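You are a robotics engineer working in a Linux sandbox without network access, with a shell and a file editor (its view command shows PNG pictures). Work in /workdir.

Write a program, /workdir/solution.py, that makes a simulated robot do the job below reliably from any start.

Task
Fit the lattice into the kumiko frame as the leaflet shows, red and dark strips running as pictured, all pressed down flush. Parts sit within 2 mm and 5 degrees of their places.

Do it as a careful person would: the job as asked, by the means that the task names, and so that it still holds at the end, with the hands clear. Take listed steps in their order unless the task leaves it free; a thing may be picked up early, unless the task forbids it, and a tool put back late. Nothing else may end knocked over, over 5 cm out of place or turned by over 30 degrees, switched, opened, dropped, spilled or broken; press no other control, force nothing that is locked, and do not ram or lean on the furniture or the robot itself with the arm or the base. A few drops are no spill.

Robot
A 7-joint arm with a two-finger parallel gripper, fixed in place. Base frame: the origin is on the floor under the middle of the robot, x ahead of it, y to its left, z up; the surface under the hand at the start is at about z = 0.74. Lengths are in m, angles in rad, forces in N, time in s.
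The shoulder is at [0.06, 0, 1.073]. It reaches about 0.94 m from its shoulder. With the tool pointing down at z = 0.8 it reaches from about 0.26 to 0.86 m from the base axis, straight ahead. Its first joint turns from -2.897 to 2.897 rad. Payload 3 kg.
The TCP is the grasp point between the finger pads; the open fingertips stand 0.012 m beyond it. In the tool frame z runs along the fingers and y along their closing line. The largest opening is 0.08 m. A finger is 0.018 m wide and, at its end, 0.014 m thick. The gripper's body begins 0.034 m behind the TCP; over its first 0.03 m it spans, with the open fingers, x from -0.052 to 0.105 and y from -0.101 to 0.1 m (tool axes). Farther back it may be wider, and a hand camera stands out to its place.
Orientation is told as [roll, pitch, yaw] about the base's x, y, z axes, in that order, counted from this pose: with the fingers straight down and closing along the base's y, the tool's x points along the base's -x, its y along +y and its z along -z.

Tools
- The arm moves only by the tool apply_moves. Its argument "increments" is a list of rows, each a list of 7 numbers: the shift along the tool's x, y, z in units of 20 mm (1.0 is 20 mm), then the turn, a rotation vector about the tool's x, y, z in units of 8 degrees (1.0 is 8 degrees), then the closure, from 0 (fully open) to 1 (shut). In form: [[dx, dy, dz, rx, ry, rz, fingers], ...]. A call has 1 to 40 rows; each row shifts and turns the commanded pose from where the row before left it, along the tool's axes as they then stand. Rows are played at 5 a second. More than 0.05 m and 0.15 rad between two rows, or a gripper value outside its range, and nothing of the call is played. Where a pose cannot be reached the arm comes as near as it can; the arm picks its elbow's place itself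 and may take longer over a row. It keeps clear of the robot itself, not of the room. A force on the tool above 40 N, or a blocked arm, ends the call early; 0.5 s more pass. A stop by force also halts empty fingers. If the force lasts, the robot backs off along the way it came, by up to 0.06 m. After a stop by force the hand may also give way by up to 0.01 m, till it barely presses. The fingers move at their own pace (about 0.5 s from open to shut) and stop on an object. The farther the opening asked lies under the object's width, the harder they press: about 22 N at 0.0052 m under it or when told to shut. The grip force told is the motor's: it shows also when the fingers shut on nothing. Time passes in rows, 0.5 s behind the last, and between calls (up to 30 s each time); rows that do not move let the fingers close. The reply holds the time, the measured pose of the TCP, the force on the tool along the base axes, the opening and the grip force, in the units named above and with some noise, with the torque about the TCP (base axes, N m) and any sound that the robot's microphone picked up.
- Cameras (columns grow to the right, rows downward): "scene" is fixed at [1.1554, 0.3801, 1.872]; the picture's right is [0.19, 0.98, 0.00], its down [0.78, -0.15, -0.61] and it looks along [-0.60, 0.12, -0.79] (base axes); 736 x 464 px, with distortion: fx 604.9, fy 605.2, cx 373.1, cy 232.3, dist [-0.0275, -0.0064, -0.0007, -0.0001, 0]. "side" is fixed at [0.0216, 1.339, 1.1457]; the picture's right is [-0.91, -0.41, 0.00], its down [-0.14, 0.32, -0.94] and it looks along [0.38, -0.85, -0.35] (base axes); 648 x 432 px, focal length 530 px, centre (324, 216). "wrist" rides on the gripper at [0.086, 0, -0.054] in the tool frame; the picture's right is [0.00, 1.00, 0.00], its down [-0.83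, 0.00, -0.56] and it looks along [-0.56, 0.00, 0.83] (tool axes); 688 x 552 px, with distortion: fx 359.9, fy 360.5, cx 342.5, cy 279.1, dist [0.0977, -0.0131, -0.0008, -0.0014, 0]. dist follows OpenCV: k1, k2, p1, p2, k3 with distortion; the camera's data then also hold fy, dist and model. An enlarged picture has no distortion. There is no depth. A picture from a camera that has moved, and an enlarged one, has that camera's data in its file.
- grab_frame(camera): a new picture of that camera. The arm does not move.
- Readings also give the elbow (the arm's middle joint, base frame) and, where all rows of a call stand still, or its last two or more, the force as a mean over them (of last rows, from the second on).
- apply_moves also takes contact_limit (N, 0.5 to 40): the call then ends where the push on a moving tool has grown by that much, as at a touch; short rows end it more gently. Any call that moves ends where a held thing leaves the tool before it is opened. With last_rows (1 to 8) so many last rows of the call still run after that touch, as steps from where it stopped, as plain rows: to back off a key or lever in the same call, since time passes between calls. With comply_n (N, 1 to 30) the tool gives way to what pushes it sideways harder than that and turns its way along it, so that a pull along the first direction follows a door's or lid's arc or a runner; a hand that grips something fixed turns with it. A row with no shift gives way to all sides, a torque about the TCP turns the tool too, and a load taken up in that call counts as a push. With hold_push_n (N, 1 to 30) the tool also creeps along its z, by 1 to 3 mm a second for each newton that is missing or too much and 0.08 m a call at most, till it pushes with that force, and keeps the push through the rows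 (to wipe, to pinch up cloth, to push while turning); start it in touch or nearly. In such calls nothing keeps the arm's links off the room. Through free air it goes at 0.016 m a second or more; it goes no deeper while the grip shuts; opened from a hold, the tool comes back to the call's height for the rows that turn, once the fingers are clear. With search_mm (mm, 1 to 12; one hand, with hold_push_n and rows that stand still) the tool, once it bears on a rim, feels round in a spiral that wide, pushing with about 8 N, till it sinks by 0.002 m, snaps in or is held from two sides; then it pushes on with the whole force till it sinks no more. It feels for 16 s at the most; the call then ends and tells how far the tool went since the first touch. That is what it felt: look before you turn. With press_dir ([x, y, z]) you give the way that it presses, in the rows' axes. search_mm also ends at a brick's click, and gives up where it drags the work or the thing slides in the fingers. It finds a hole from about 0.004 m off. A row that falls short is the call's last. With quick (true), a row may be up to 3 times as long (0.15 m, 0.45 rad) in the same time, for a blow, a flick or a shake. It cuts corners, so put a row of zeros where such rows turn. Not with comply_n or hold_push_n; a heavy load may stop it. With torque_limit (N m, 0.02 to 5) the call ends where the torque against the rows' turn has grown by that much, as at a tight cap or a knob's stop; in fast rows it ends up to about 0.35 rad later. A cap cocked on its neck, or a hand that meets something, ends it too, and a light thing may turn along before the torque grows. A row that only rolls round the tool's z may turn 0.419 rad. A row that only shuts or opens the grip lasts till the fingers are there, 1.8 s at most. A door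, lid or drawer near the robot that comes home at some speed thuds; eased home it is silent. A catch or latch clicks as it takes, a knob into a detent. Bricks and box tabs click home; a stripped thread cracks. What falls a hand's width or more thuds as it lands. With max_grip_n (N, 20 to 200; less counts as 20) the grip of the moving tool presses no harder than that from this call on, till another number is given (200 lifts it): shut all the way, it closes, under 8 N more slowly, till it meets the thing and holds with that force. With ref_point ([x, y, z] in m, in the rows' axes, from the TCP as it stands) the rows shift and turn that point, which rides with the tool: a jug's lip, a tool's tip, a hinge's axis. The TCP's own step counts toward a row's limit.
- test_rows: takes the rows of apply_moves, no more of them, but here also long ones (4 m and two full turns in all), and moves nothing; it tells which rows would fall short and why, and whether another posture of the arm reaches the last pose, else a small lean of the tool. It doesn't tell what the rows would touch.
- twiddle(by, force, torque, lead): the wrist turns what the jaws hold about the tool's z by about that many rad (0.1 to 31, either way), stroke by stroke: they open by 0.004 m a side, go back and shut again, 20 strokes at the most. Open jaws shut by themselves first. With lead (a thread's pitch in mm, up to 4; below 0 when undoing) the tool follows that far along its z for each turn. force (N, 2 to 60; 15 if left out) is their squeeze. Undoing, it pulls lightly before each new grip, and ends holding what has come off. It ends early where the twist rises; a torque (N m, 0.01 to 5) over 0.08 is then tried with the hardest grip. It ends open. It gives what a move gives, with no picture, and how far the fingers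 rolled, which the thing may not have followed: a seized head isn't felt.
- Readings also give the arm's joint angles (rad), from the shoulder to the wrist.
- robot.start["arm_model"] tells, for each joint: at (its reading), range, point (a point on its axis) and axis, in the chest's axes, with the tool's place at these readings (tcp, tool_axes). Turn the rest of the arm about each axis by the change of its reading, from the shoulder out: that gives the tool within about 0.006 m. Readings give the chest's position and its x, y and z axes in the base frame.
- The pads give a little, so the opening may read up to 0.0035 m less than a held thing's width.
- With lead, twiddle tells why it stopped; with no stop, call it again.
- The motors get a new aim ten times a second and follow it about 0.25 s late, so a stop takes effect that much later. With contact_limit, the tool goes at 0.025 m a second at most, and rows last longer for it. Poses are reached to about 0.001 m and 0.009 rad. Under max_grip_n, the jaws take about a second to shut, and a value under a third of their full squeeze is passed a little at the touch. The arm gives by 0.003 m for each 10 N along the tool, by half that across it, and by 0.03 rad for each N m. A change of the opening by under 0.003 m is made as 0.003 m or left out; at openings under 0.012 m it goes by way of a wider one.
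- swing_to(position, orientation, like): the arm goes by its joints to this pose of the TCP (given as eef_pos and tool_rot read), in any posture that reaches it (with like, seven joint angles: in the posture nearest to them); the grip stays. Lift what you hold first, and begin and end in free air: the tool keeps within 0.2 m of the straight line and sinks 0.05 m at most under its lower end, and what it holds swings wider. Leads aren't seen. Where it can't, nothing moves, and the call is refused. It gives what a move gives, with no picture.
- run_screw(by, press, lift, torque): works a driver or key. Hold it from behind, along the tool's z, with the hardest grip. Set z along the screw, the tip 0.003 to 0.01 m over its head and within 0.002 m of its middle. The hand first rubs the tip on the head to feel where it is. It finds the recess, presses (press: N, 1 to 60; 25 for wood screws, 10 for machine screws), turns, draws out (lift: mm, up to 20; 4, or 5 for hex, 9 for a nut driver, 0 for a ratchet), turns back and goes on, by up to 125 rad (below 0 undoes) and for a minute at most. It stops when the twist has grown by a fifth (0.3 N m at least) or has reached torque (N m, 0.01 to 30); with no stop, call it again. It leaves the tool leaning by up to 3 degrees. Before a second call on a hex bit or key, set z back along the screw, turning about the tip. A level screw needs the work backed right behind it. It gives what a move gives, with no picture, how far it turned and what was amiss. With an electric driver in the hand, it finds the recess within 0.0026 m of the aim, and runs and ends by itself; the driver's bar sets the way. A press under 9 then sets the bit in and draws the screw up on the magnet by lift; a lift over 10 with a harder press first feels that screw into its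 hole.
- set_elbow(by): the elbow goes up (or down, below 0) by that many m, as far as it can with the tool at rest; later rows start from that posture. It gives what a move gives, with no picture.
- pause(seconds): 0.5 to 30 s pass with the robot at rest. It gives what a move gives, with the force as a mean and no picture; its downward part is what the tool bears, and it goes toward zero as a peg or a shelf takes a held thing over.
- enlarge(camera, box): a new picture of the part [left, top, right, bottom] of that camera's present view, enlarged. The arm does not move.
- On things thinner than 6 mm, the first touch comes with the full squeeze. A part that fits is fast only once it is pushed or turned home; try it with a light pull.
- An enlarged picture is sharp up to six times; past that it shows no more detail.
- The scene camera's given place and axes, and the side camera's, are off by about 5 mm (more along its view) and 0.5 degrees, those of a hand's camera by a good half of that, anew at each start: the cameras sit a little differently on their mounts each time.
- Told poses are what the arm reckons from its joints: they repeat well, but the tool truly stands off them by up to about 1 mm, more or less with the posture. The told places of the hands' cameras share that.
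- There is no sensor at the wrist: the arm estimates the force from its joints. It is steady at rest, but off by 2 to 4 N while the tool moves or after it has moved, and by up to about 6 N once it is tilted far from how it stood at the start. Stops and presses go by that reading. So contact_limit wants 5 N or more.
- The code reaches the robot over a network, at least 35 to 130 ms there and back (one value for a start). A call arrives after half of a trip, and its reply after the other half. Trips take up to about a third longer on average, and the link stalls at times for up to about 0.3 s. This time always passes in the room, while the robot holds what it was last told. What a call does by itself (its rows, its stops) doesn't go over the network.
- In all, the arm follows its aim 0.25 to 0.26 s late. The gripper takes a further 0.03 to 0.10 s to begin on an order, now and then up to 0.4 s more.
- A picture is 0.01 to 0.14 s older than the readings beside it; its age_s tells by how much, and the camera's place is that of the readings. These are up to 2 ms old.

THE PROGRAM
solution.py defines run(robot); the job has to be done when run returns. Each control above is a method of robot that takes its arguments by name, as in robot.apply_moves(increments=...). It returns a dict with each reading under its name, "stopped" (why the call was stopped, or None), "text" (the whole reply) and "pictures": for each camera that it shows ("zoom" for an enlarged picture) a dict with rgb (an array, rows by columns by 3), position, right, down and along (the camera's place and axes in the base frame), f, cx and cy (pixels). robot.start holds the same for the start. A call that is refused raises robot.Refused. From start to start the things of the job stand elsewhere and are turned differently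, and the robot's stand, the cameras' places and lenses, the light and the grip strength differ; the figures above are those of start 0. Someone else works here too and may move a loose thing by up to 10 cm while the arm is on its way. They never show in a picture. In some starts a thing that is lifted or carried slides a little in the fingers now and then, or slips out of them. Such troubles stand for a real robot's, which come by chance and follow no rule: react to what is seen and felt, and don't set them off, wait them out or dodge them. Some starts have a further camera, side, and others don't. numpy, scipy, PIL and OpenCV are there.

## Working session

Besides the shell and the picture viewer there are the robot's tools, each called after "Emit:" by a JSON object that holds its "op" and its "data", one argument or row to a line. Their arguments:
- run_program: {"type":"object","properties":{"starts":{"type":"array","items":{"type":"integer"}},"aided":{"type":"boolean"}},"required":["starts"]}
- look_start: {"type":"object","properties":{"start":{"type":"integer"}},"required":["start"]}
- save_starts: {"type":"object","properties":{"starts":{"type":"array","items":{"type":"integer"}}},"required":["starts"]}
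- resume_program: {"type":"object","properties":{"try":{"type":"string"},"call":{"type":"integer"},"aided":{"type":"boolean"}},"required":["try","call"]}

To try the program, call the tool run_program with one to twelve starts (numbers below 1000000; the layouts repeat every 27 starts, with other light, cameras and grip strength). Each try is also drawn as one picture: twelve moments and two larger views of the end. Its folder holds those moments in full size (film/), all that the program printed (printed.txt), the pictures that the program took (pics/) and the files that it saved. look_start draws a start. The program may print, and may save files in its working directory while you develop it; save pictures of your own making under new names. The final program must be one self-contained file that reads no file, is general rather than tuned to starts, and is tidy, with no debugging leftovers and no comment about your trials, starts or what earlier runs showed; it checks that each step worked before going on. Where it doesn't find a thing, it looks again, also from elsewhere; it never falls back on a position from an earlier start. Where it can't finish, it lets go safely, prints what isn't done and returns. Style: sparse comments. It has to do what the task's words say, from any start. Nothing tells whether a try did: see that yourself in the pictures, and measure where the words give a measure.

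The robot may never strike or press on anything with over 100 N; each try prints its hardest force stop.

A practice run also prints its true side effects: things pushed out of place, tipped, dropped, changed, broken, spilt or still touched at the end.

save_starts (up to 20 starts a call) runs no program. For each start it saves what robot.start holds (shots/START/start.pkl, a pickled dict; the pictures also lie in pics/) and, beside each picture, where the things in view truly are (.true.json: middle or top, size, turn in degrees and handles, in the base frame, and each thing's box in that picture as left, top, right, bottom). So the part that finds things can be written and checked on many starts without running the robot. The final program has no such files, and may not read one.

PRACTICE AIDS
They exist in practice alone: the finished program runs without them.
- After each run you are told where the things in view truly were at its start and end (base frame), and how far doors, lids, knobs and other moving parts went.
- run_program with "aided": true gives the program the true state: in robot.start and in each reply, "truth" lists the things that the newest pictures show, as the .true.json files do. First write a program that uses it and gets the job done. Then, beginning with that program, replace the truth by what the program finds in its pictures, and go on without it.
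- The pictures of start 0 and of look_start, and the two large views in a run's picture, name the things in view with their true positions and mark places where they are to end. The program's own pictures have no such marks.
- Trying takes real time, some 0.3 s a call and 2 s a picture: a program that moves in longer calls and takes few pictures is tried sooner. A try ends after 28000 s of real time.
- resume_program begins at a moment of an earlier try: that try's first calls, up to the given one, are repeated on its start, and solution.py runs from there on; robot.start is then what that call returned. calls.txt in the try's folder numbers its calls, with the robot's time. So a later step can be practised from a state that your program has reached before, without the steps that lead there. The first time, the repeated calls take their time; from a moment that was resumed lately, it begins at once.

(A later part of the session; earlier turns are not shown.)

```bash
cd /workdir/dev; ls -la; cat build.sh; cat m1_base.py m2_view.py m3_arm.py
```

```text
total 124
drwxr-xr-x 2 agent agent  4096 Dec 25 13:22 .
drwxr-xr-x 8 agent agent  4096 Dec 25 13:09 ..
-rwxr-xr-x 1 agent agent   369 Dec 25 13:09 build.sh
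-rw-r--r-- 1 agent agent  1176 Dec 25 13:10 dv.py
-rw-r--r-- 1 agent agent  1608 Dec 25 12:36 e1.py
-rw-r--r-- 1 agent agent  1992 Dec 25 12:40 e2.py
-rw-r--r-- 1 agent agent  1207 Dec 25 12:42 e3.py
-rw-r--r-- 1 agent agent   683 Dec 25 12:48 e4.py
-rw-r--r-- 1 agent agent  3356 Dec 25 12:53 fitframe.py
-rw-r--r-- 1 agent agent   547 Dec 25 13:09 h_log.py
-rw-r--r-- 1 agent agent   569 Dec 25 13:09 h_survey.py
-rw-r--r-- 1 agent agent  2577 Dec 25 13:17 m1_base.py
-rw-r--r-- 1 agent agent  4788 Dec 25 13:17 m2_view.py
-rw-r--r-- 1 agent agent  7678 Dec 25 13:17 m3_arm.py
-rw-r--r-- 1 agent agent  7186 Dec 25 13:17 m4_fit.py
-rw-r--r-- 1 agent agent 11184 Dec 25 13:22 m5_parts.py
-rw-r--r-- 1 agent agent  8985 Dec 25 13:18 m6_room.py
-rw-r--r-- 1 agent agent  3926 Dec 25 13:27 m7_grasp.py
-rw-r--r-- 1 agent agent   812 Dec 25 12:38 mont.py
-rw-r--r-- 1 agent agent   817 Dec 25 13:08 t_cal.py
-rw-r--r-- 1 agent agent   295 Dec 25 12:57 t_kit.py
-rw-r--r-- 1 agent agent  1822 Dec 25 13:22 t_parts.py
-rw-r--r-- 1 agent agent  1787 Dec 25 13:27 t_plan.py
-rw-r--r-- 1 agent agent  2871 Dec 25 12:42 x_core.py
#!/bin/bash
# build.sh [hook files...]: concatenates the modules (and dev-only hooks) into solution.py
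cd /workdir/dev
python3 - "$@" <<'P'
import sys,glob
parts=[open(f).read().strip('\n') for f in sorted(glob.glob('m[0-9]_*.py'))+sys.argv[1:]]
open('../solution.py','w').write('\n\n\n'.join(parts)+'\n')
P
python3 -m py_compile ../solution.py && wc -l ../solution.py
"""Fits the kumiko lattice into its frame.

Kit axes: origin in the middle of the frame's top, u along the long bars, v toward the leaflet.
Part axes: x along the part, y through its thickness, z up as it sits in the finished panel.
"""
import itertools
from collections import namedtuple

import cv2
import numpy as np
from scipy.spatial.transform import Rotation

MM = 1e-3
DEG = np.pi / 180
X, Y, Z = np.eye(3)

Kind = namedtuple("Kind", "name colour length thick point notches notch_side count")
LONG = Kind("long bar", "pale", 186 * MM, 6 * MM, 0, (-28 * MM, 28 * MM), 1, 2)
SHORT = Kind("short bar", "pale", 172 * MM, 6 * MM, 0, (-28 * MM, 28 * MM), -1, 2)
RED = Kind("red strip", "red", 70 * MM, 5 * MM, 2.5 * MM, (0,), 1, 5)
DARK = Kind("dark strip", "dark", 70 * MM, 5 * MM, 2.5 * MM, (0,), -1, 5)
KINDS = (LONG, SHORT, RED, DARK)
HEIGHT = 15 * MM
PLAY = 0.25 * MM

FRAME_HALF = np.array([105, 97]) * MM
OPENING_HALF = 81 * MM
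BAR_AT = 28 * MM
MAT_HALF = np.array([400, 160]) * MM
MAT_SHIFT = 10 * MM
MAT_Z = -18 * MM
TABLE_Z = -27 * MM
LABEL = np.array([[-397, -146], [-285, -116]]) * MM
ROUGH_TOP = 0.74 - TABLE_Z
LEAFLET_HALF = 210 * MM
LEAFLET_SLOPE = 306 * MM
LEAFLET_LEAN = 30 * DEG


class Trouble(Exception):
    """A step did not work out."""


def turn(vector):
    return Rotation.from_rotvec(vector).as_matrix()


def turn_of(matrix):
    return Rotation.from_matrix(matrix).as_rotvec()


def unit(v):
    return v / np.linalg.norm(v, axis=-1, keepdims=True)


def wrap(angle):
    return (angle + np.pi) % (2 * np.pi) - np.pi


class Pose:
    def __init__(self, p=(0, 0, 0), R=None):
        self.p = np.array(p, float)
        self.R = np.eye(3) if R is None else R

    def __matmul__(self, other):
        return Pose(self.p + self.R @ other.p, self.R @ other.R)

    def inverse(self):
        return Pose(-self.R.T @ self.p, self.R.T)

    def out(self, points):
        return np.asarray(points) @ self.R.T + self.p

    def into(self, points):
        return (np.asarray(points) - self.p) @ self.R

    def shifted(self, by):
        return Pose(self.p + by, self.R)

    def nudged(self, step):
        """Shifted by step[:3] and turned by step[3:], both in its own axes."""
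        return self @ Pose(step[:3], turn(step[3:6]))

    @property
    def yaw(self):
        return np.arctan2(self.R[1, 0], self.R[0, 0])


def level(p, yaw):
    return Pose(p, turn(Z * yaw))




def distance(a, b):
    """A shift and a turn in one number, with a radian as 0.1 m."""
    return np.linalg.norm(a.p - b.p) + 0.1 * np.linalg.norm(turn_of(a.R.T @ b.R))
BOX_GRID = np.array(list(itertools.product(np.linspace(-1, 1, 7), repeat=3)))


class View:
    """A picture with its camera; mount is the correction to the camera's told place."""

    def __init__(self, picture, mount=None):
        self.rgb = np.ascontiguousarray(picture["rgb"])
        self.size = np.array(self.rgb.shape[1::-1])
        axes = np.stack([picture["right"], picture["down"], picture["along"]], 1)
        self.told = Pose(picture["position"], Rotation.from_matrix(axes).as_matrix())
        self.pose = self.told if mount is None else self.told.nudged(mount)
        self.f = np.array([picture["f"], picture.get("fy", picture["f"])])
        self.centre = np.array([picture["cx"], picture["cy"]])
        self.dist = picture.get("dist")
        self.smooth = cv2.GaussianBlur(self.rgb.astype(np.float32), (0, 0), 0.7)
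        self.hidden = np.zeros(self.rgb.shape[:2], np.uint8)

    def project(self, points, pose=None):
        local = (pose or self.pose).into(points)
        xy = local[..., :2] / np.maximum(local[..., 2:], 1e-3)
        xy = np.clip(xy, -2, 2)
        if self.dist is not None:
            k1, k2, p1, p2, k3 = self.dist
            x, y = xy[..., 0], xy[..., 1]
            r = np.minimum(x * x + y * y, 2.5)
            gain = 1 + r * (k1 + r * (k2 + r * k3))
            xy = np.stack([x * gain + 2 * p1 * x * y + p2 * (r + 2 * x * x),
                           y * gain + p1 * (r + 2 * y * y) + 2 * p2 * x * y], -1)
        return xy * self.f + self.centre

    def covered(self, boxes, margin=0.0):
        """The pixels that the boxes cover."""
        mask = np.zeros(self.rgb.shape[:2], np.uint8)
        for pose, half in boxes:
            points = pose.out(BOX_GRID * (half + margin))
            local = self.pose.into(points)
            ahead = local[:, 2] > 0.01
            if ahead.any():
                flat = (local[ahead, :2] / local[ahead, 2:]).astype(np.float32)
                ring = points[ahead][cv2.convexHull(flat, returnPoints=False)[:, 0]]
                ring = np.linspace(ring, np.roll(ring, -1, 0), 16, axis=1).reshape(-1, 3)
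                cv2.fillPoly(mask, [np.round(self.project(ring) * 8).astype(np.int32)], 255, shift=3)
        return mask > 0

    def hide(self, boxes, margin=0.0):
        self.hidden[self.covered(boxes, margin)] = 255

    def shows(self, pixels):
        inside = np.all((pixels >= 2) & (pixels <= self.size - 3), -1)
        return inside & (sample(self.hidden, pixels) == 0)

    def pixel_size(self, points):
        return self.pose.into(points)[..., 2] / self.f[0]


def sample(image, pixels):
    shape = pixels.shape[:-1]
    count = int(np.prod(shape))
    grid = np.zeros((count // 256 + 1, 256, 2), np.float32)
    grid.reshape(-1, 2)[:count] = pixels.reshape(-1, 2)
    values = cv2.remap(image, grid, None, cv2.INTER_LINEAR, borderMode=cv2.BORDER_REPLICATE)
    return values.reshape((-1,) + image.shape[2:])[:count].reshape(shape + image.shape[2:])


def plane_grid(pose, us, vs):
    u, v = np.meshgrid(us, vs)
    return pose.out(np.stack([u, v, 0 * u], -1))


def hues(rgb):
    """Log ratios red/green and green/blue, and log brightness."""
    r, g, b = np.moveaxis(np.log(rgb + 4.0), -1, 0)
    return np.stack([r - g, g - b, g], -1)


def find_kit(view, around, half):
    """Rough pose of the frame, known by white paper in oak on the green mat; None if not in view."""
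    cell = 3 * MM
    steps = np.arange(-half, half, cell)
    grid = plane_grid(Pose([around[0], around[1], ROUGH_TOP - 8 * MM]), steps, steps)
    pixels = view.project(grid)
    seen = view.shows(pixels)
    rg, gb, light = np.moveaxis(hues(sample(view.smooth, pixels)), -1, 0)
    green = seen & (rg < -0.17) & (gb > 0)
    white = seen & (light > np.log(130)) & (rg > -0.15) & (rg + gb < 0.33)
    oak = seen & (rg > 0.05) & (rg + gb > 0.45)
    reach = np.arange(-0.41, 0.411, cell)
    x, y = np.meshgrid(reach, reach)
    best, found = 0, None
    for yaw in np.arange(0, 180, 3) * DEG:
        u = x * np.cos(yaw) + y * np.sin(yaw)
        v = y * np.cos(yaw) - x * np.sin(yaw)
        box = lambda a, b: (abs(u) < a) & (abs(v) < b)
        zones = ((white, box(0.072, 0.072)), (oak, box(*FRAME_HALF) & ~box(0.083, 0.083)),
                 (green, box(0.15, 0.14) & ~box(0.118, 0.11)), (green, box(*MAT_HALF) & ~box(0.15, 1)))
        shares = [cv2.filter2D(mask.astype(np.float32), -1, zone.astype(np.float32) / zone.sum(),
                               borderType=cv2.BORDER_CONSTANT) for mask, zone in zones]
        score = np.prod(shares[:3], 0) * (0.3 + shares[3])
        at = np.unravel_index(score.argmax(), score.shape)
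        if score[at] > best:
            best, found = score[at], level([*grid[at][:2], ROUGH_TOP], yaw)
    return found if best > 0.2 else None


DOWN = np.diag([-1.0, 1.0, -1.0])
SHOULDER = np.array([0.06, 0, 1.073])
UPPER_ARM, FOREARM, WRIST_BACK, WRIST_ASIDE = 0.3266, 0.3928, 0.207, 0.088
FOREARM_BEND = 12.1 * DEG
WIND_MIDDLE, WIND_RANGE = 0.785, 2.65
FULL_GAP = 80 * MM
TIP = 12 * MM
FINGER_HALF = 9 * MM
CAMERA = Pose([0.086, 0, -0.054], turn(Y * -34 * DEG) @ turn(Z * 90 * DEG))


def hand(p, yaw, pitch=0.0, roll=0.0):
    """Hand pose; the camera looks toward yaw, and straight down at a pitch of 34 degrees."""
    return Pose(p, turn(Z * yaw) @ turn(Y * pitch) @ turn(X * roll) @ DOWN)


def bearing(p):
    return np.arctan2(p[1] - SHOULDER[1], p[0] - SHOULDER[0])


def lean_and_heading(pose):
    """Splits a hand pose; the heading is unwrapped the way the last joint has to go."""
    axis = np.cross(-Z, pose.R[:, 2])
    size = np.linalg.norm(axis)
    lean = axis * np.arctan2(size, -pose.R[2, 2]) / max(size, 1e-12)
    middle = bearing(pose.p) + WIND_MIDDLE
    return lean, middle + wrap(Pose(R=turn(-lean) @ pose.R @ DOWN).yaw - middle)


def heading(pose):
    return lean_and_heading(pose)[1]


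def glide(a, b, stride=0.04):
    """Evenly spaced hand poses after a, up to b."""
    (lean_a, yaw_a), (lean_b, yaw_b) = lean_and_heading(a), lean_and_heading(b)
    swing = abs(yaw_b - yaw_a) + np.linalg.norm(lean_b - lean_a)
    count = int(max(np.linalg.norm(b.p - a.p) / stride, swing / min(0.14, 8 * stride))) + 1
    return [Pose(a.p + t * (b.p - a.p), turn(lean_a + t * (lean_b - lean_a))
                 @ turn(Z * (yaw_a + t * (yaw_b - yaw_a))) @ DOWN)
            for t in np.arange(1, count + 1) / count]


def posture(pose):
    """Elbow, wrist and the reach to spare, with the elbow up."""
    axis = pose.R[:, 2]
    flange = pose.p - WRIST_BACK * axis
    forward = unit(flange - SHOULDER)
    for _ in range(4):
        wrist = flange - WRIST_ASIDE * unit(forward - (forward @ axis) * axis)
        span = np.linalg.norm(wrist - SHOULDER)
        out = (wrist - SHOULDER) / span
        up = unit(Z - out[2] * out)
        ahead = min((span ** 2 + UPPER_ARM ** 2 - FOREARM ** 2) / (2 * span), UPPER_ARM)
        elbow = SHOULDER + ahead * out + np.sqrt(max(UPPER_ARM ** 2 - ahead ** 2, 0)) * up
        forward = turn(np.cross(up, out) * FOREARM_BEND) @ unit(wrist - elbow)
    return elbow, wrist, UPPER_ARM + FOREARM - span


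def spare_reach(pose):
    """Below zero where the arm is too short, too folded or wound too far."""
    if abs(heading(pose) - bearing(pose.p) - WIND_MIDDLE) > WIND_RANGE:
        return -1.0
    spare = posture(pose)[2]
    return spare if spare < 0.46 else -1.0


class Boxes:
    def __init__(self, boxes):
        self.p = np.array([pose.p for pose, _ in boxes])
        self.R = np.array([pose.R for pose, _ in boxes])
        self.half = np.array([half for _, half in boxes])

    def gaps(self, pose, others):
        """Separation, below zero for an overlap, of each box (carried by pose) from each of the others."""
        n, m = len(self.p), len(others.p)
        mine, theirs = pose.R @ self.R, others.R
        a, b = mine.transpose(0, 2, 1)[:, None], theirs.transpose(0, 2, 1)[None]
        crossed = np.cross(a[:, :, :, None], b[:, :, None] + 1e-7 * np.array([1, 2, 3])).reshape(n, m, 9, 3)
        axes = np.concatenate([np.broadcast_to(a, (n, m, 3, 3)), np.broadcast_to(b, (n, m, 3, 3)), unit(crossed)], 2)
        apart = abs(axes @ (others.p - pose.out(self.p)[:, None])[..., None])
        apart -= abs(axes @ mine[:, None]) @ self.half[:, None, :, None]
        apart -= abs(axes @ theirs[None]) @ others.half[None, :, :, None]
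        return apart.max((2, 3))

    def distances(self, points):
        local = np.einsum("nmi,mij->nmj", points[:, None] - self.p, self.R)
        return np.linalg.norm(np.maximum(abs(local) - self.half, 0), axis=-1)


def block(low, high, pose=Pose()):
    low, high = np.array(low, float), np.array(high, float)
    return pose @ Pose((low + high) / 2), abs(high - low) / 2


def finger_blocks(gap):
    return [block((-wide, side * gap / 2, low), (wide, side * (gap / 2 + thick), high))
            for wide, thick, low, high in ((FINGER_HALF, 0.014, -0.008, TIP), (0.0105, 0.027, -0.036, -0.008))
            for side in (-1, 1)]


HAND_BLOCKS = [block((-0.034, -0.102, -0.11), (0.034, 0.102, -0.034)),
               block((-0.053, -0.045, -0.14), (0, 0.045, -0.034)),
               block((0, -0.045, -0.1), (0.115, 0.045, -0.034))]


def arm_balls(pose):
    """Centres and radii of balls around the wrist and the forearm."""
    elbow, wrist, _ = posture(pose)
    axis = pose.R[:, 2]
    across = unit(np.cross(axis, wrist - elbow))
    centres = [pose.p - back * axis for back in (0.13, 0.19, 0.24)]
    centres += [wrist + t * (elbow - wrist) + s * across for t in (0, 0.17, 0.35, 0.6, 1) for s in (-0.055, 0, 0.055)]
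    return np.array(centres), np.r_[[0.052] * 3, [0.058] * 15]


class Arm:
    """Keeps the commanded pose, from which the rows count, and the latest readings."""

    def __init__(self, robot):
        self.robot = robot
        self.mount = np.zeros(6)
        self.read(robot.start)
        self.aim = self.tcp
        self.opening = min(self.gap, FULL_GAP)

    def read(self, reply):
        self.tcp = Pose(reply["eef_pos"], Rotation.from_euler("xyz", reply["tool_rot"]).as_matrix() @ DOWN)
        self.force = np.array(reply["force"])
        self.gap = reply["finger_gap"]
        self.stopped = reply.get("stopped")

    def rows(self, poses):
        rows, last = [], self.aim
        for pose in poses:
            step = last.inverse() @ pose
            rows.append([float(x) for x in (*step.p / 0.02, *turn_of(step.R) / (8 * DEG), 1 - self.opening / FULL_GAP)])
            last = pose
        return rows

    def play(self, poses, **options):
        """Runs through the poses; False if the robot stopped on the way."""
        for first in range(0, len(poses), 40):
            chunk = poses[first:first + 40]
            self.read(self.robot.apply_moves(increments=self.rows(chunk), **options))
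            self.aim = self.tcp if self.stopped else chunk[-1]
            if self.stopped:
                return False
        return True

    def go(self, *goals, stride=0.04, rest=0, **options):
        poses = [self.aim]
        for goal in goals:
            poses += glide(poses[-1], goal, stride)
        return self.play(poses[1:] + poses[-1:] * rest, **options)

    def grip(self, opening):
        self.opening = float(np.clip(opening, 0, FULL_GAP))
        self.play([self.aim] * 2)

    def picture(self, around=None, margin=0.0):
        """A wrist picture, enlarged to the given points if there are any."""
        if around is None:
            picture = self.robot.grab_frame(camera="wrist")["pictures"]["wrist"]
        else:
            lens = View(self.robot.start["pictures"]["wrist"])
            camera = (self.tcp @ CAMERA).nudged(self.mount)
            pixels = lens.project(around, camera)
            pad = margin / camera.into(around)[:, 2].min() * lens.f[0]
            low, high = np.maximum(pixels.min(0) - pad, 0), np.minimum(pixels.max(0) + pad, lens.size)
            half = lens.size / 2 * np.clip(((high - low) / lens.size).max(), 1 / 6, 1)
            middle = np.clip((low + high) / 2, half, lens.size - half)
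            box = [int(x) for x in (*middle - half, *middle + half)]
            picture = self.robot.enlarge(camera="wrist", box=box)["pictures"]["zoom"]
        return self.framed(picture)

    def framed(self, picture):
        view = View(picture, self.mount)
        view.tcp = self.tcp
        view.hide([(self.tcp @ pose, half) for pose, half in finger_blocks(self.gap)], 1.5 * MM)
        return view
```

```bash
cd /workdir/dev; cat m4_fit.py m5_parts.py
```

```text
class Edges:
    """Points along straight edges, given as (start, end, normal of one face, normal of the other)."""

    def __init__(self, segments, spacing):
        rows = []
        for start, end, first, second in segments:
            start, end = np.array(start, float), np.array(end, float)
            count = int(np.ceil(np.linalg.norm(end - start) / spacing))
            step = (end - start) / count
            rows += [(start + (i + 0.5) * step, step, first, second) for i in range(count)]
        table = np.array(rows, float)
        self.at, self.step, self.faces = table[:, 0], table[:, 1], table[:, 2:]


Sight = namedtuple("Sight", "view edges image")
Trace = namedtuple("Trace", "at normal found noise scale tried")


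def trace(sight, camera, reach):
    """Searches across the edges: in a colour image for any step, in a grey one for a fall at the outline."""
    view, edges, image = sight
    facing = np.einsum("nkj,nj->nk", edges.faces, unit(camera.p - edges.at)) > 0
    pixels = view.project(edges.at, camera)
    keep = (facing.any(1) if image.ndim == 3 else facing.sum(1) == 1) & view.shows(pixels)
    keep &= camera.into(edges.at)[:, 2] > 0.02
    at, pixels = edges.at[keep], pixels[keep]
    along = view.project(at + edges.step[keep], camera) - pixels
    normal = unit(along[:, ::-1] * (1, -1) + 1e-9)
    outward = view.project(at + edges.faces[keep].sum(1) * MM, camera) - pixels
    normal *= np.where((normal * outward).sum(1) < 0, -1, 1)[:, None]
    scale = camera.into(at)[:, 2] / view.f[0]
    span = np.maximum(reach / scale, 2)
    count = int(2 * span.max(initial=2)) + 3
    offsets = np.arange(-count, count + 1) / 2
    line = pixels[:, None] + offsets[:, None] * normal[:, None]
    profile = np.mean([sample(image, line + t * along[:, None]) for t in (-0.4, -0.2, 0, 0.2, 0.4)], 0)
    fall = profile[:, :-4] - profile[:, 4:]
    strength = np.linalg.norm(fall, axis=-1) / 100 if image.ndim == 3 else fall
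    offsets = offsets[2:-2]
    middle = strength[:, 1:-1]
    peaks = (middle >= strength[:, :-2]) & (middle > strength[:, 2:]) & view.shows(line[:, 3:-3])
    near = np.maximum(1 - 0.5 * (offsets[1:-1] / span[:, None]) ** 2, 0) * (abs(offsets[1:-1]) <= span[:, None])
    merit = np.where(peaks, middle * near, 0)
    row, best = np.arange(len(at)), merit.argmax(1) + 1
    before, top, after = (strength[row, best + k] for k in (-1, 0, 1))
    offset = offsets[best] + 0.25 * (before - after) / np.minimum(before - 2 * top + after, -1e-9)
    good = merit.max(1, initial=0) > 0.05
    noise = np.hypot(0.25 + 0.05 / np.maximum(top, 0.05), 0.04 * MM / scale)
    found = pixels + offset[:, None] * normal
    tried = good | np.isfinite(strength[:, len(offsets) // 2])
    return Trace(at[good], normal[good], found[good], noise[good], scale[good], tried.sum())


def fit(sights, cameras, spread, reaches, start=None):
    """Least squares on traced edges.

    cameras(x) gives each sight's camera in the axes of its edges, spread the expected size of each x.
    Returns x and, for each sight, the number of edge points that agree and that were looked for.
    """
    spread = np.array(spread, float)
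    x = np.zeros(len(spread)) if start is None else np.array(start, float)
    for reach in reaches:
        traces = [trace(sight, camera, reach) for sight, camera in zip(sights, cameras(x))]
        noise = np.concatenate([t.noise for t in traces])
        tolerance = np.maximum(1.5 * noise, reach / 4 / np.concatenate([t.scale for t in traces]))

        def misses(x):
            return np.concatenate([((sight.view.project(t.at, camera) - t.found) * t.normal).sum(1)
                                   for sight, camera, t in zip(sights, cameras(x), traces)])

        miss = misses(x)
        slopes = np.stack([misses(x + step) - miss for step in np.eye(len(x)) * 1e-5], 1) / 1e-5
        change = np.zeros(len(x))
        for _ in range(6):
            weight = 1 / (1 + ((miss + slopes @ change) / tolerance) ** 2) ** 2 / np.hypot(noise, tolerance) ** 2
            normal = slopes.T @ (weight[:, None] * slopes) + np.diag(spread ** -2)
            change = -np.linalg.solve(normal, slopes.T @ (weight * miss) + x / spread ** 2)
        x = x + change
    agree = abs(miss + slopes @ change) < 2 * tolerance
    ends = np.cumsum([len(t.at) for t in traces])[:-1]
    return x, np.array([(a.sum(), t.tried) for a, t in zip(np.split(agree, ends), traces)])


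def share(counts):
    agreeing, tried = np.reshape(counts, (-1, 2)).sum(0)
    return agreeing / max(tried, 8)


def fit_body(sights, pose, spread, reaches):
    """Refines the pose of the body whose edges the sights hold."""
    x, counts = fit(sights, lambda x: [pose.nudged(x).inverse() @ s.view.pose for s in sights], spread, reaches)
    return pose.nudged(x), counts


def frame_sides():
    """For each side of the frame: outward and along directions, outer half size, and the slots' far end."""
    for sign in (-1, 1):
        yield sign * X, Y, FRAME_HALF[0], LONG.length / 2 + PLAY
        yield sign * Y, X, FRAME_HALF[1], SHORT.length / 2 + PLAY


def frame_outline():
    """Where the oak meets the mat or the paper."""
    segments = []
    for out, along, outer, _ in frame_sides():
        for at, face, foot in ((outer, out, MAT_Z), (OPENING_HALF, -out, -HEIGHT)):
            for z, cap in ((0, Z), (foot, -Z)):
                segments.append((at * out - 0.065 * along + z * Z, at * out + 0.065 * along + z * Z, face, cap))
    return Edges(segments, 6 * MM)


def frame_rim():
    """The edges of the frame's top."""
    segments = []
    slot = LONG.thick / 2 + PLAY
    for out, along, outer, end in frame_sides():
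        segments.append((outer * out - 0.07 * along, outer * out + 0.07 * along, out, Z))
        for low, high in ((-0.08, -0.032), (-0.024, 0.024), (0.032, 0.08)):
            segments.append((OPENING_HALF * out + low * along, OPENING_HALF * out + high * along, -out, Z))
        for at in (-BAR_AT, BAR_AT):
            segments.append((end * out + (at - 2.5 * MM) * along, end * out + (at + 2.5 * MM) * along, -out, Z))
            for side in (-1, 1):
                wall = (at + side * slot) * along
                segments.append(((OPENING_HALF + 0.7 * MM) * out + wall, (end - 0.7 * MM) * out + wall, -side * along, Z))
    return Edges(segments, 2.5 * MM)


FRAME_OUTLINE, FRAME_RIM = frame_outline(), frame_rim()


def warmth(view):
    rg, gb, _ = np.moveaxis(hues(view.smooth), -1, 0)
    return (rg + gb).astype(np.float32)


def calibrate(views, kit):
    """Finds the frame and the camera's true mount together, from views around the frame."""
    def cameras(x):
        back = kit.nudged(x[:6]).inverse()
        return [back @ view.told.nudged(x[6:]) for view in views]

    spread = [0.02, 0.02, 0.01, 0.002, 0.002, 0.05] + [0.004] * 3 + [0.006] * 3
    rough = [Sight(view, FRAME_OUTLINE, warmth(view)) for view in views]
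    x, _ = fit(rough, cameras, spread, np.array([20, 14, 8, 4, 2]) * MM)
    fine = [Sight(view, FRAME_RIM, view.smooth) for view in views]
    x, counts = fit(fine, cameras, spread, np.array([1.5, 1.2, 1, 0.8]) * MM, x)
    return kit.nudged(x[:6]), x[6:], share(counts)
def part_edges(kind, spacing, notches):
    """The edges of a part; without notches, their places are left out at the top and the bottom."""
    a, b, c, p = kind.length / 2, kind.thick / 2, HEIGHT / 2, kind.point
    half = [(a - p, -b), (a, 0), (a - p, b)] if p else [(a, -b), (a, b)]
    ring = np.array([(sign * x, sign * y, 0) for sign in (1, -1) for x, y in half])
    normals = unit(np.cross(np.roll(ring, -1, 0) - ring, Z))
    cuts = [n + s * (b + PLAY) for n in kind.notches for s in (-1, 1)]
    segments = []
    for start, end, normal, before in zip(ring, np.roll(ring, -1, 0), normals, np.roll(normals, 1, 0)):
        segments.append((start - 0.85 * c * Z, start + 0.85 * c * Z, normal, before))
        for side in (-1, 1):
            stops = [start, end]
            if abs(normal[1]) > 0.9 and (side == kind.notch_side or not notches):
                stops = [np.array([x, start[1], 0]) for x in (p - a, *cuts, a - p)]
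            segments += [(s + side * c * Z, e + side * c * Z, normal, side * Z) for s, e in zip(stops[::2], stops[1::2])]
    if notches:
        top = kind.notch_side * Z
        for x, wall in zip(cuts, itertools.cycle((X, -X))):
            segments.append((x * X - 0.8 * b * Y + c * top, x * X + 0.8 * b * Y + c * top, top, wall))
            segments += [(x * X + s * b * Y + 0.1 * c * top, x * X + s * b * Y + 0.9 * c * top, s * Y, s * Y) for s in (-1, 1)]
    return Edges(segments, spacing)


OUTLINES = {kind: part_edges(kind, 3.5 * MM, False) for kind in KINDS}
DETAILS = {kind: part_edges(kind, 2 * MM, True) for kind in KINDS}


class Part:
    def __init__(self, kind, pose, quality=1.0):
        self.kind, self.pose, self.quality = kind, pose, quality

    @property
    def half(self):
        return np.array([self.kind.length, self.kind.thick, HEIGHT]) / 2

    @property
    def box(self):
        return self.pose, self.half

    @property
    def tilt(self):
        return np.arccos(np.clip(self.pose.R[2, 2], -1, 1))

    def spine(self, count=9):
        return self.pose.out(np.linspace(-1, 1, count)[:, None] * self.half[0] * X)

    def overlaps(self, other):
        return any(np.mean(Boxes([a.box]).distances(b.spine()) < 9 * MM) > 0.5 for a, b in ((self, other), (other, self)))


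def floor_level(points):
    """Height of the bare furniture under points, both in kit axes."""
    u, v = abs(points[..., 0]), points[..., 1]
    on_mat = (u < MAT_HALF[0]) & (abs(v - MAT_SHIFT) < MAT_HALF[1])
    on_frame = (u < FRAME_HALF[0]) & (abs(v) < FRAME_HALF[1])
    inside = np.maximum(u, abs(v)) < OPENING_HALF
    return np.select([inside, on_frame, on_mat], [-HEIGHT, 0, MAT_Z], TABLE_Z)


def ramp(values, low, high):
    return np.clip((values - low) / (high - low), 0, 1)


def against_ground(view, own, region):
    """Hues less those of the bare surface that fills the region."""
    small, inside = own[::4, ::4], region[::4, ::4]
    if inside.sum() < 20:
        return np.zeros_like(own)
    ground = typical = np.median(small[inside], 0)
    width = 0.003 * view.f[0] / (view.pose.p[2] - ROUGH_TOP - MAT_Z)
    for tolerance in (2, 1.3, 1):
        bare = inside & (np.linalg.norm((small - ground) / (0.07, 0.1, 0.3), axis=-1) < tolerance)
        sums = cv2.GaussianBlur(np.dstack([small, 1 + 0 * bare]).astype(np.float32) * bare[..., None], (0, 0), width)
        ground = (sums[..., :3] + 0.002 * typical) / (sums[..., 3:] + 0.002)
    return own - cv2.resize(ground, tuple(view.size))


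def mark_foreground(view, mat, table, paper, wood):
    """Stores how much each pixel looks like a bar and like a strip; on wood a bar can't be told."""
    own = hues(view.smooth).astype(np.float32)
    clear = (view.hidden == 0) & ~wood
    rg, gb, light = np.moveaxis(against_ground(view, own, mat & clear & ~paper), -1, 0)
    on_mat = ramp(rg + 0.15 * np.maximum(light, 0), 0.08, 0.26)
    rg, gb, light = np.moveaxis(against_ground(view, own, table & clear), -1, 0)
    on_table = ramp(np.hypot(rg + 0.2 * light, gb + 0.25 * light) + 0.3 * np.maximum(light, 0), 0.07, 0.15)
    rg, gb, light = np.moveaxis(against_ground(view, own, paper & clear), -1, 0)
    on_paper = ramp(rg + gb + 0.15 * np.minimum(light, 0), 0.06, 0.22)
    either = np.minimum(on_mat, on_table).astype(np.float32)
    width = int(2.2 * MM * view.f[0] / (view.pose.p[2] - ROUGH_TOP - MAT_Z)) * 2 + 1
    either = cv2.morphologyEx(either, cv2.MORPH_OPEN, cv2.getStructuringElement(cv2.MORPH_ELLIPSE, (width, width)))
    standing_out = np.select([paper, mat, table], [on_paper, on_mat, on_table], either)
    stained = ramp(own[..., 0] - 0.6 * own[..., 1], 0.04, 0.16)
    view.bars = np.where(wood, np.nan, standing_out).astype(np.float32)
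    view.strips = np.where(wood, stained, standing_out).astype(np.float32)
    view.telling = (~wood | (stained > 0.5)).astype(np.float32)
    view.white = np.percentile(own[::4, ::4, 2], 90)


def solid_spots(views, kit, centre, half):
    """Places, in kit axes, that stand out in every view that shows them."""
    cell = 2 * MM
    flat = plane_grid(Pose(centre * (1, 1, 0)), *(np.arange(-h, h, cell) for h in half))
    floor = floor_level(flat)
    best = np.zeros(floor.shape)
    for rise in (3 * MM, 7 * MM, 12 * MM, 18 * MM):
        points = kit.out(flat + (floor + rise)[..., None] * Z)
        total, seen = 0, 0
        for view in views:
            pixels = view.project(points)
            weight = view.shows(pixels) * sample(view.telling, pixels) * (view.pixel_size(points) < 1.6 * MM)
            total, seen = total + weight * sample(view.strips, pixels), seen + weight
        best = np.maximum(best, (seen > 1.5) * total / np.maximum(seen, 1))
    return flat[best > 0.72][:, :2]


def straight_runs(spots):
    """Splits a cloud of spots into straight stretches: (middle, yaw, length)."""
    while len(spots) > 30:
        best = []
        for yaw in np.arange(0, 180, 2) * DEG:
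            along, across = (spots @ turn(Z * yaw)[:2, :2]).T
            lanes = np.round(across / (4 * MM)).astype(int)
            counts = np.bincount(lanes - lanes.min())
            for lane in np.argsort(counts)[-3:] + lanes.min():
                members = np.flatnonzero(lanes == lane)
                members = members[np.argsort(along[members])]
                run = max(np.split(members, np.flatnonzero(np.diff(along[members]) > 0.012) + 1), key=len)
                if len(run) > len(best):
                    best = run
        if len(best) < 25:
            return
        for _ in range(3):
            middle = spots[best].mean(0)
            way = np.linalg.svd(spots[best] - middle, full_matrices=False)[2][0]
            along, across = (spots - middle) @ way, (spots - middle) @ (-way[1], way[0])
            low, high = along[best].min(), along[best].max()
            best = np.flatnonzero((abs(across) < 9 * MM) & (along > low - 3 * MM) & (along < high + 3 * MM))
        yield middle + way * (low + high) / 2, np.arctan2(way[1], way[0]), high - low
        spots = np.delete(spots, best, 0)


def fit_part(views, kind, pose, reaches):
    near = [view for view in views if view.pixel_size(pose.p) < 1.6 * MM
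            and view.shows(view.project(Part(kind, pose).spine())).any()]
    if len(near) < 2:
        return Part(kind, pose, 0.0)
    sights = [Sight(view, OUTLINES[kind], view.strips if kind.point else view.bars) for view in near]
    pose, counts = fit_body(sights, pose, [0.008, 0.005, 0.005, 0.3, 0.1, 0.1], np.array(reaches) * MM)
    return Part(kind, pose, share(counts))


def sharpen(part, views):
    """Refines a part's pose by all its edges."""
    sights = [Sight(view, DETAILS[part.kind], view.smooth) for view in views if view.pixel_size(part.pose.p) < 1.3 * MM]
    if len(sights) < 2:
        return part
    pose, counts = fit_body(sights, part.pose, [0.002, 0.002, 0.002, 0.15, 0.03, 0.03], np.array([2, 1.5, 1, 0.7]) * MM)
    return Part(part.kind, pose, (part.quality + share(counts)) / 2)


def face_colours(part, views, along, height):
    """Colours on the side of the part that each view faces, with how squarely it is seen."""
    for view in views:
        eye = unit(part.pose.into(view.pose.p))
        points = part.pose.out([(x, np.sign(eye[1]) * part.half[1], height) for x in along])
        pixels = view.project(points)
        if view.shows(pixels).all():
            yield sample(view.smooth, pixels), abs(eye[1]) / view.pixel_size(points[0]) * MM


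def colour_of(part, views):
    """Red, dark or pale, by the part's uppermost face."""
    up = part.pose.R[2] * (0, 1, 1)
    face = np.sign(up) * part.half * (abs(up) == abs(up).max())
    points = part.pose.out(np.array([-0.7, -0.55, 0.55, 0.7])[:, None] * part.half * X + face)
    seen = np.concatenate([(hues(sample(view.smooth, pixels)) - (0, 0, view.white))[view.shows(pixels)]
                           for view in views for pixels in [view.project(points)]])
    rg, gb, light = np.median(seen, 0) if len(seen) else (0, 0, 0)
    return "red" if rg > 0.46 else "dark" if 2 * (rg - 0.6 * gb) - light > 0.45 else "pale"


def notch_side(part, views):
    """Above zero where the notches show at the part's +z, below zero where at its -z."""
    evidence = 0
    for side, notch in itertools.product((-1, 1), part.kind.notches):
        for colours, weight in face_colours(part, views, notch + np.array([-7, 0, 7]) * MM, side * 4.5 * MM):
            evidence += side * weight * np.linalg.norm(np.log(colours + 8).T @ (0.5, -1, 0.5))
    return evidence


def guesses(kit, kind, middle, yaw, length):
    """Poses in which a part of this kind could make a stretch."""
    spare = abs(kind.length - length) / 2
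    for shift in (0,) if spare < 6 * MM else (-spare, spare):
        line = level((*middle, 0), yaw) @ Pose(X * shift)
        floor = floor_level(Part(kind, line).spine(7)[1:-1])
        for roll, rise in ((0, HEIGHT / 2), (90 * DEG, kind.thick / 2)):
            for base in {floor.max(), floor.mean()}:
                yield kit @ line @ Pose(Z * (base + rise), turn(X * roll))


def find_parts(views, kit, centre, half):
    """The parts that lie within half of centre (kit axes), from views with their foreground marked."""
    found = []
    for stretch in straight_runs(solid_spots(views, kit, centre, half)):
        length = stretch[2]
        if length < 0.035:
            continue
        for kinds in ((RED,),) * int(length < 0.12) + ((LONG, SHORT),):
            part = max((fit_part(views, kind, pose, (7, 5, 3.5, 2.5, 1.5, 1.2))
                        for kind in kinds for pose in guesses(kit, kind, *stretch)), key=lambda p: p.quality)
            colour = colour_of(part, views)
            if part.quality > 0.4 and (colour == "pale") == (part.kind.colour == "pale"):
                part.kind = DARK if colour == "dark" else part.kind
                if notch_side(part, views) * part.kind.notch_side < 0:
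                    part.pose = part.pose @ Pose(R=turn(X * np.pi))
                found.append(sharpen(part, views))
                break
    parts = []
    for part in sorted(found, key=lambda p: -p.quality):
        if not any(part.overlaps(other) for other in parts):
            parts.append(part)
    return parts
```

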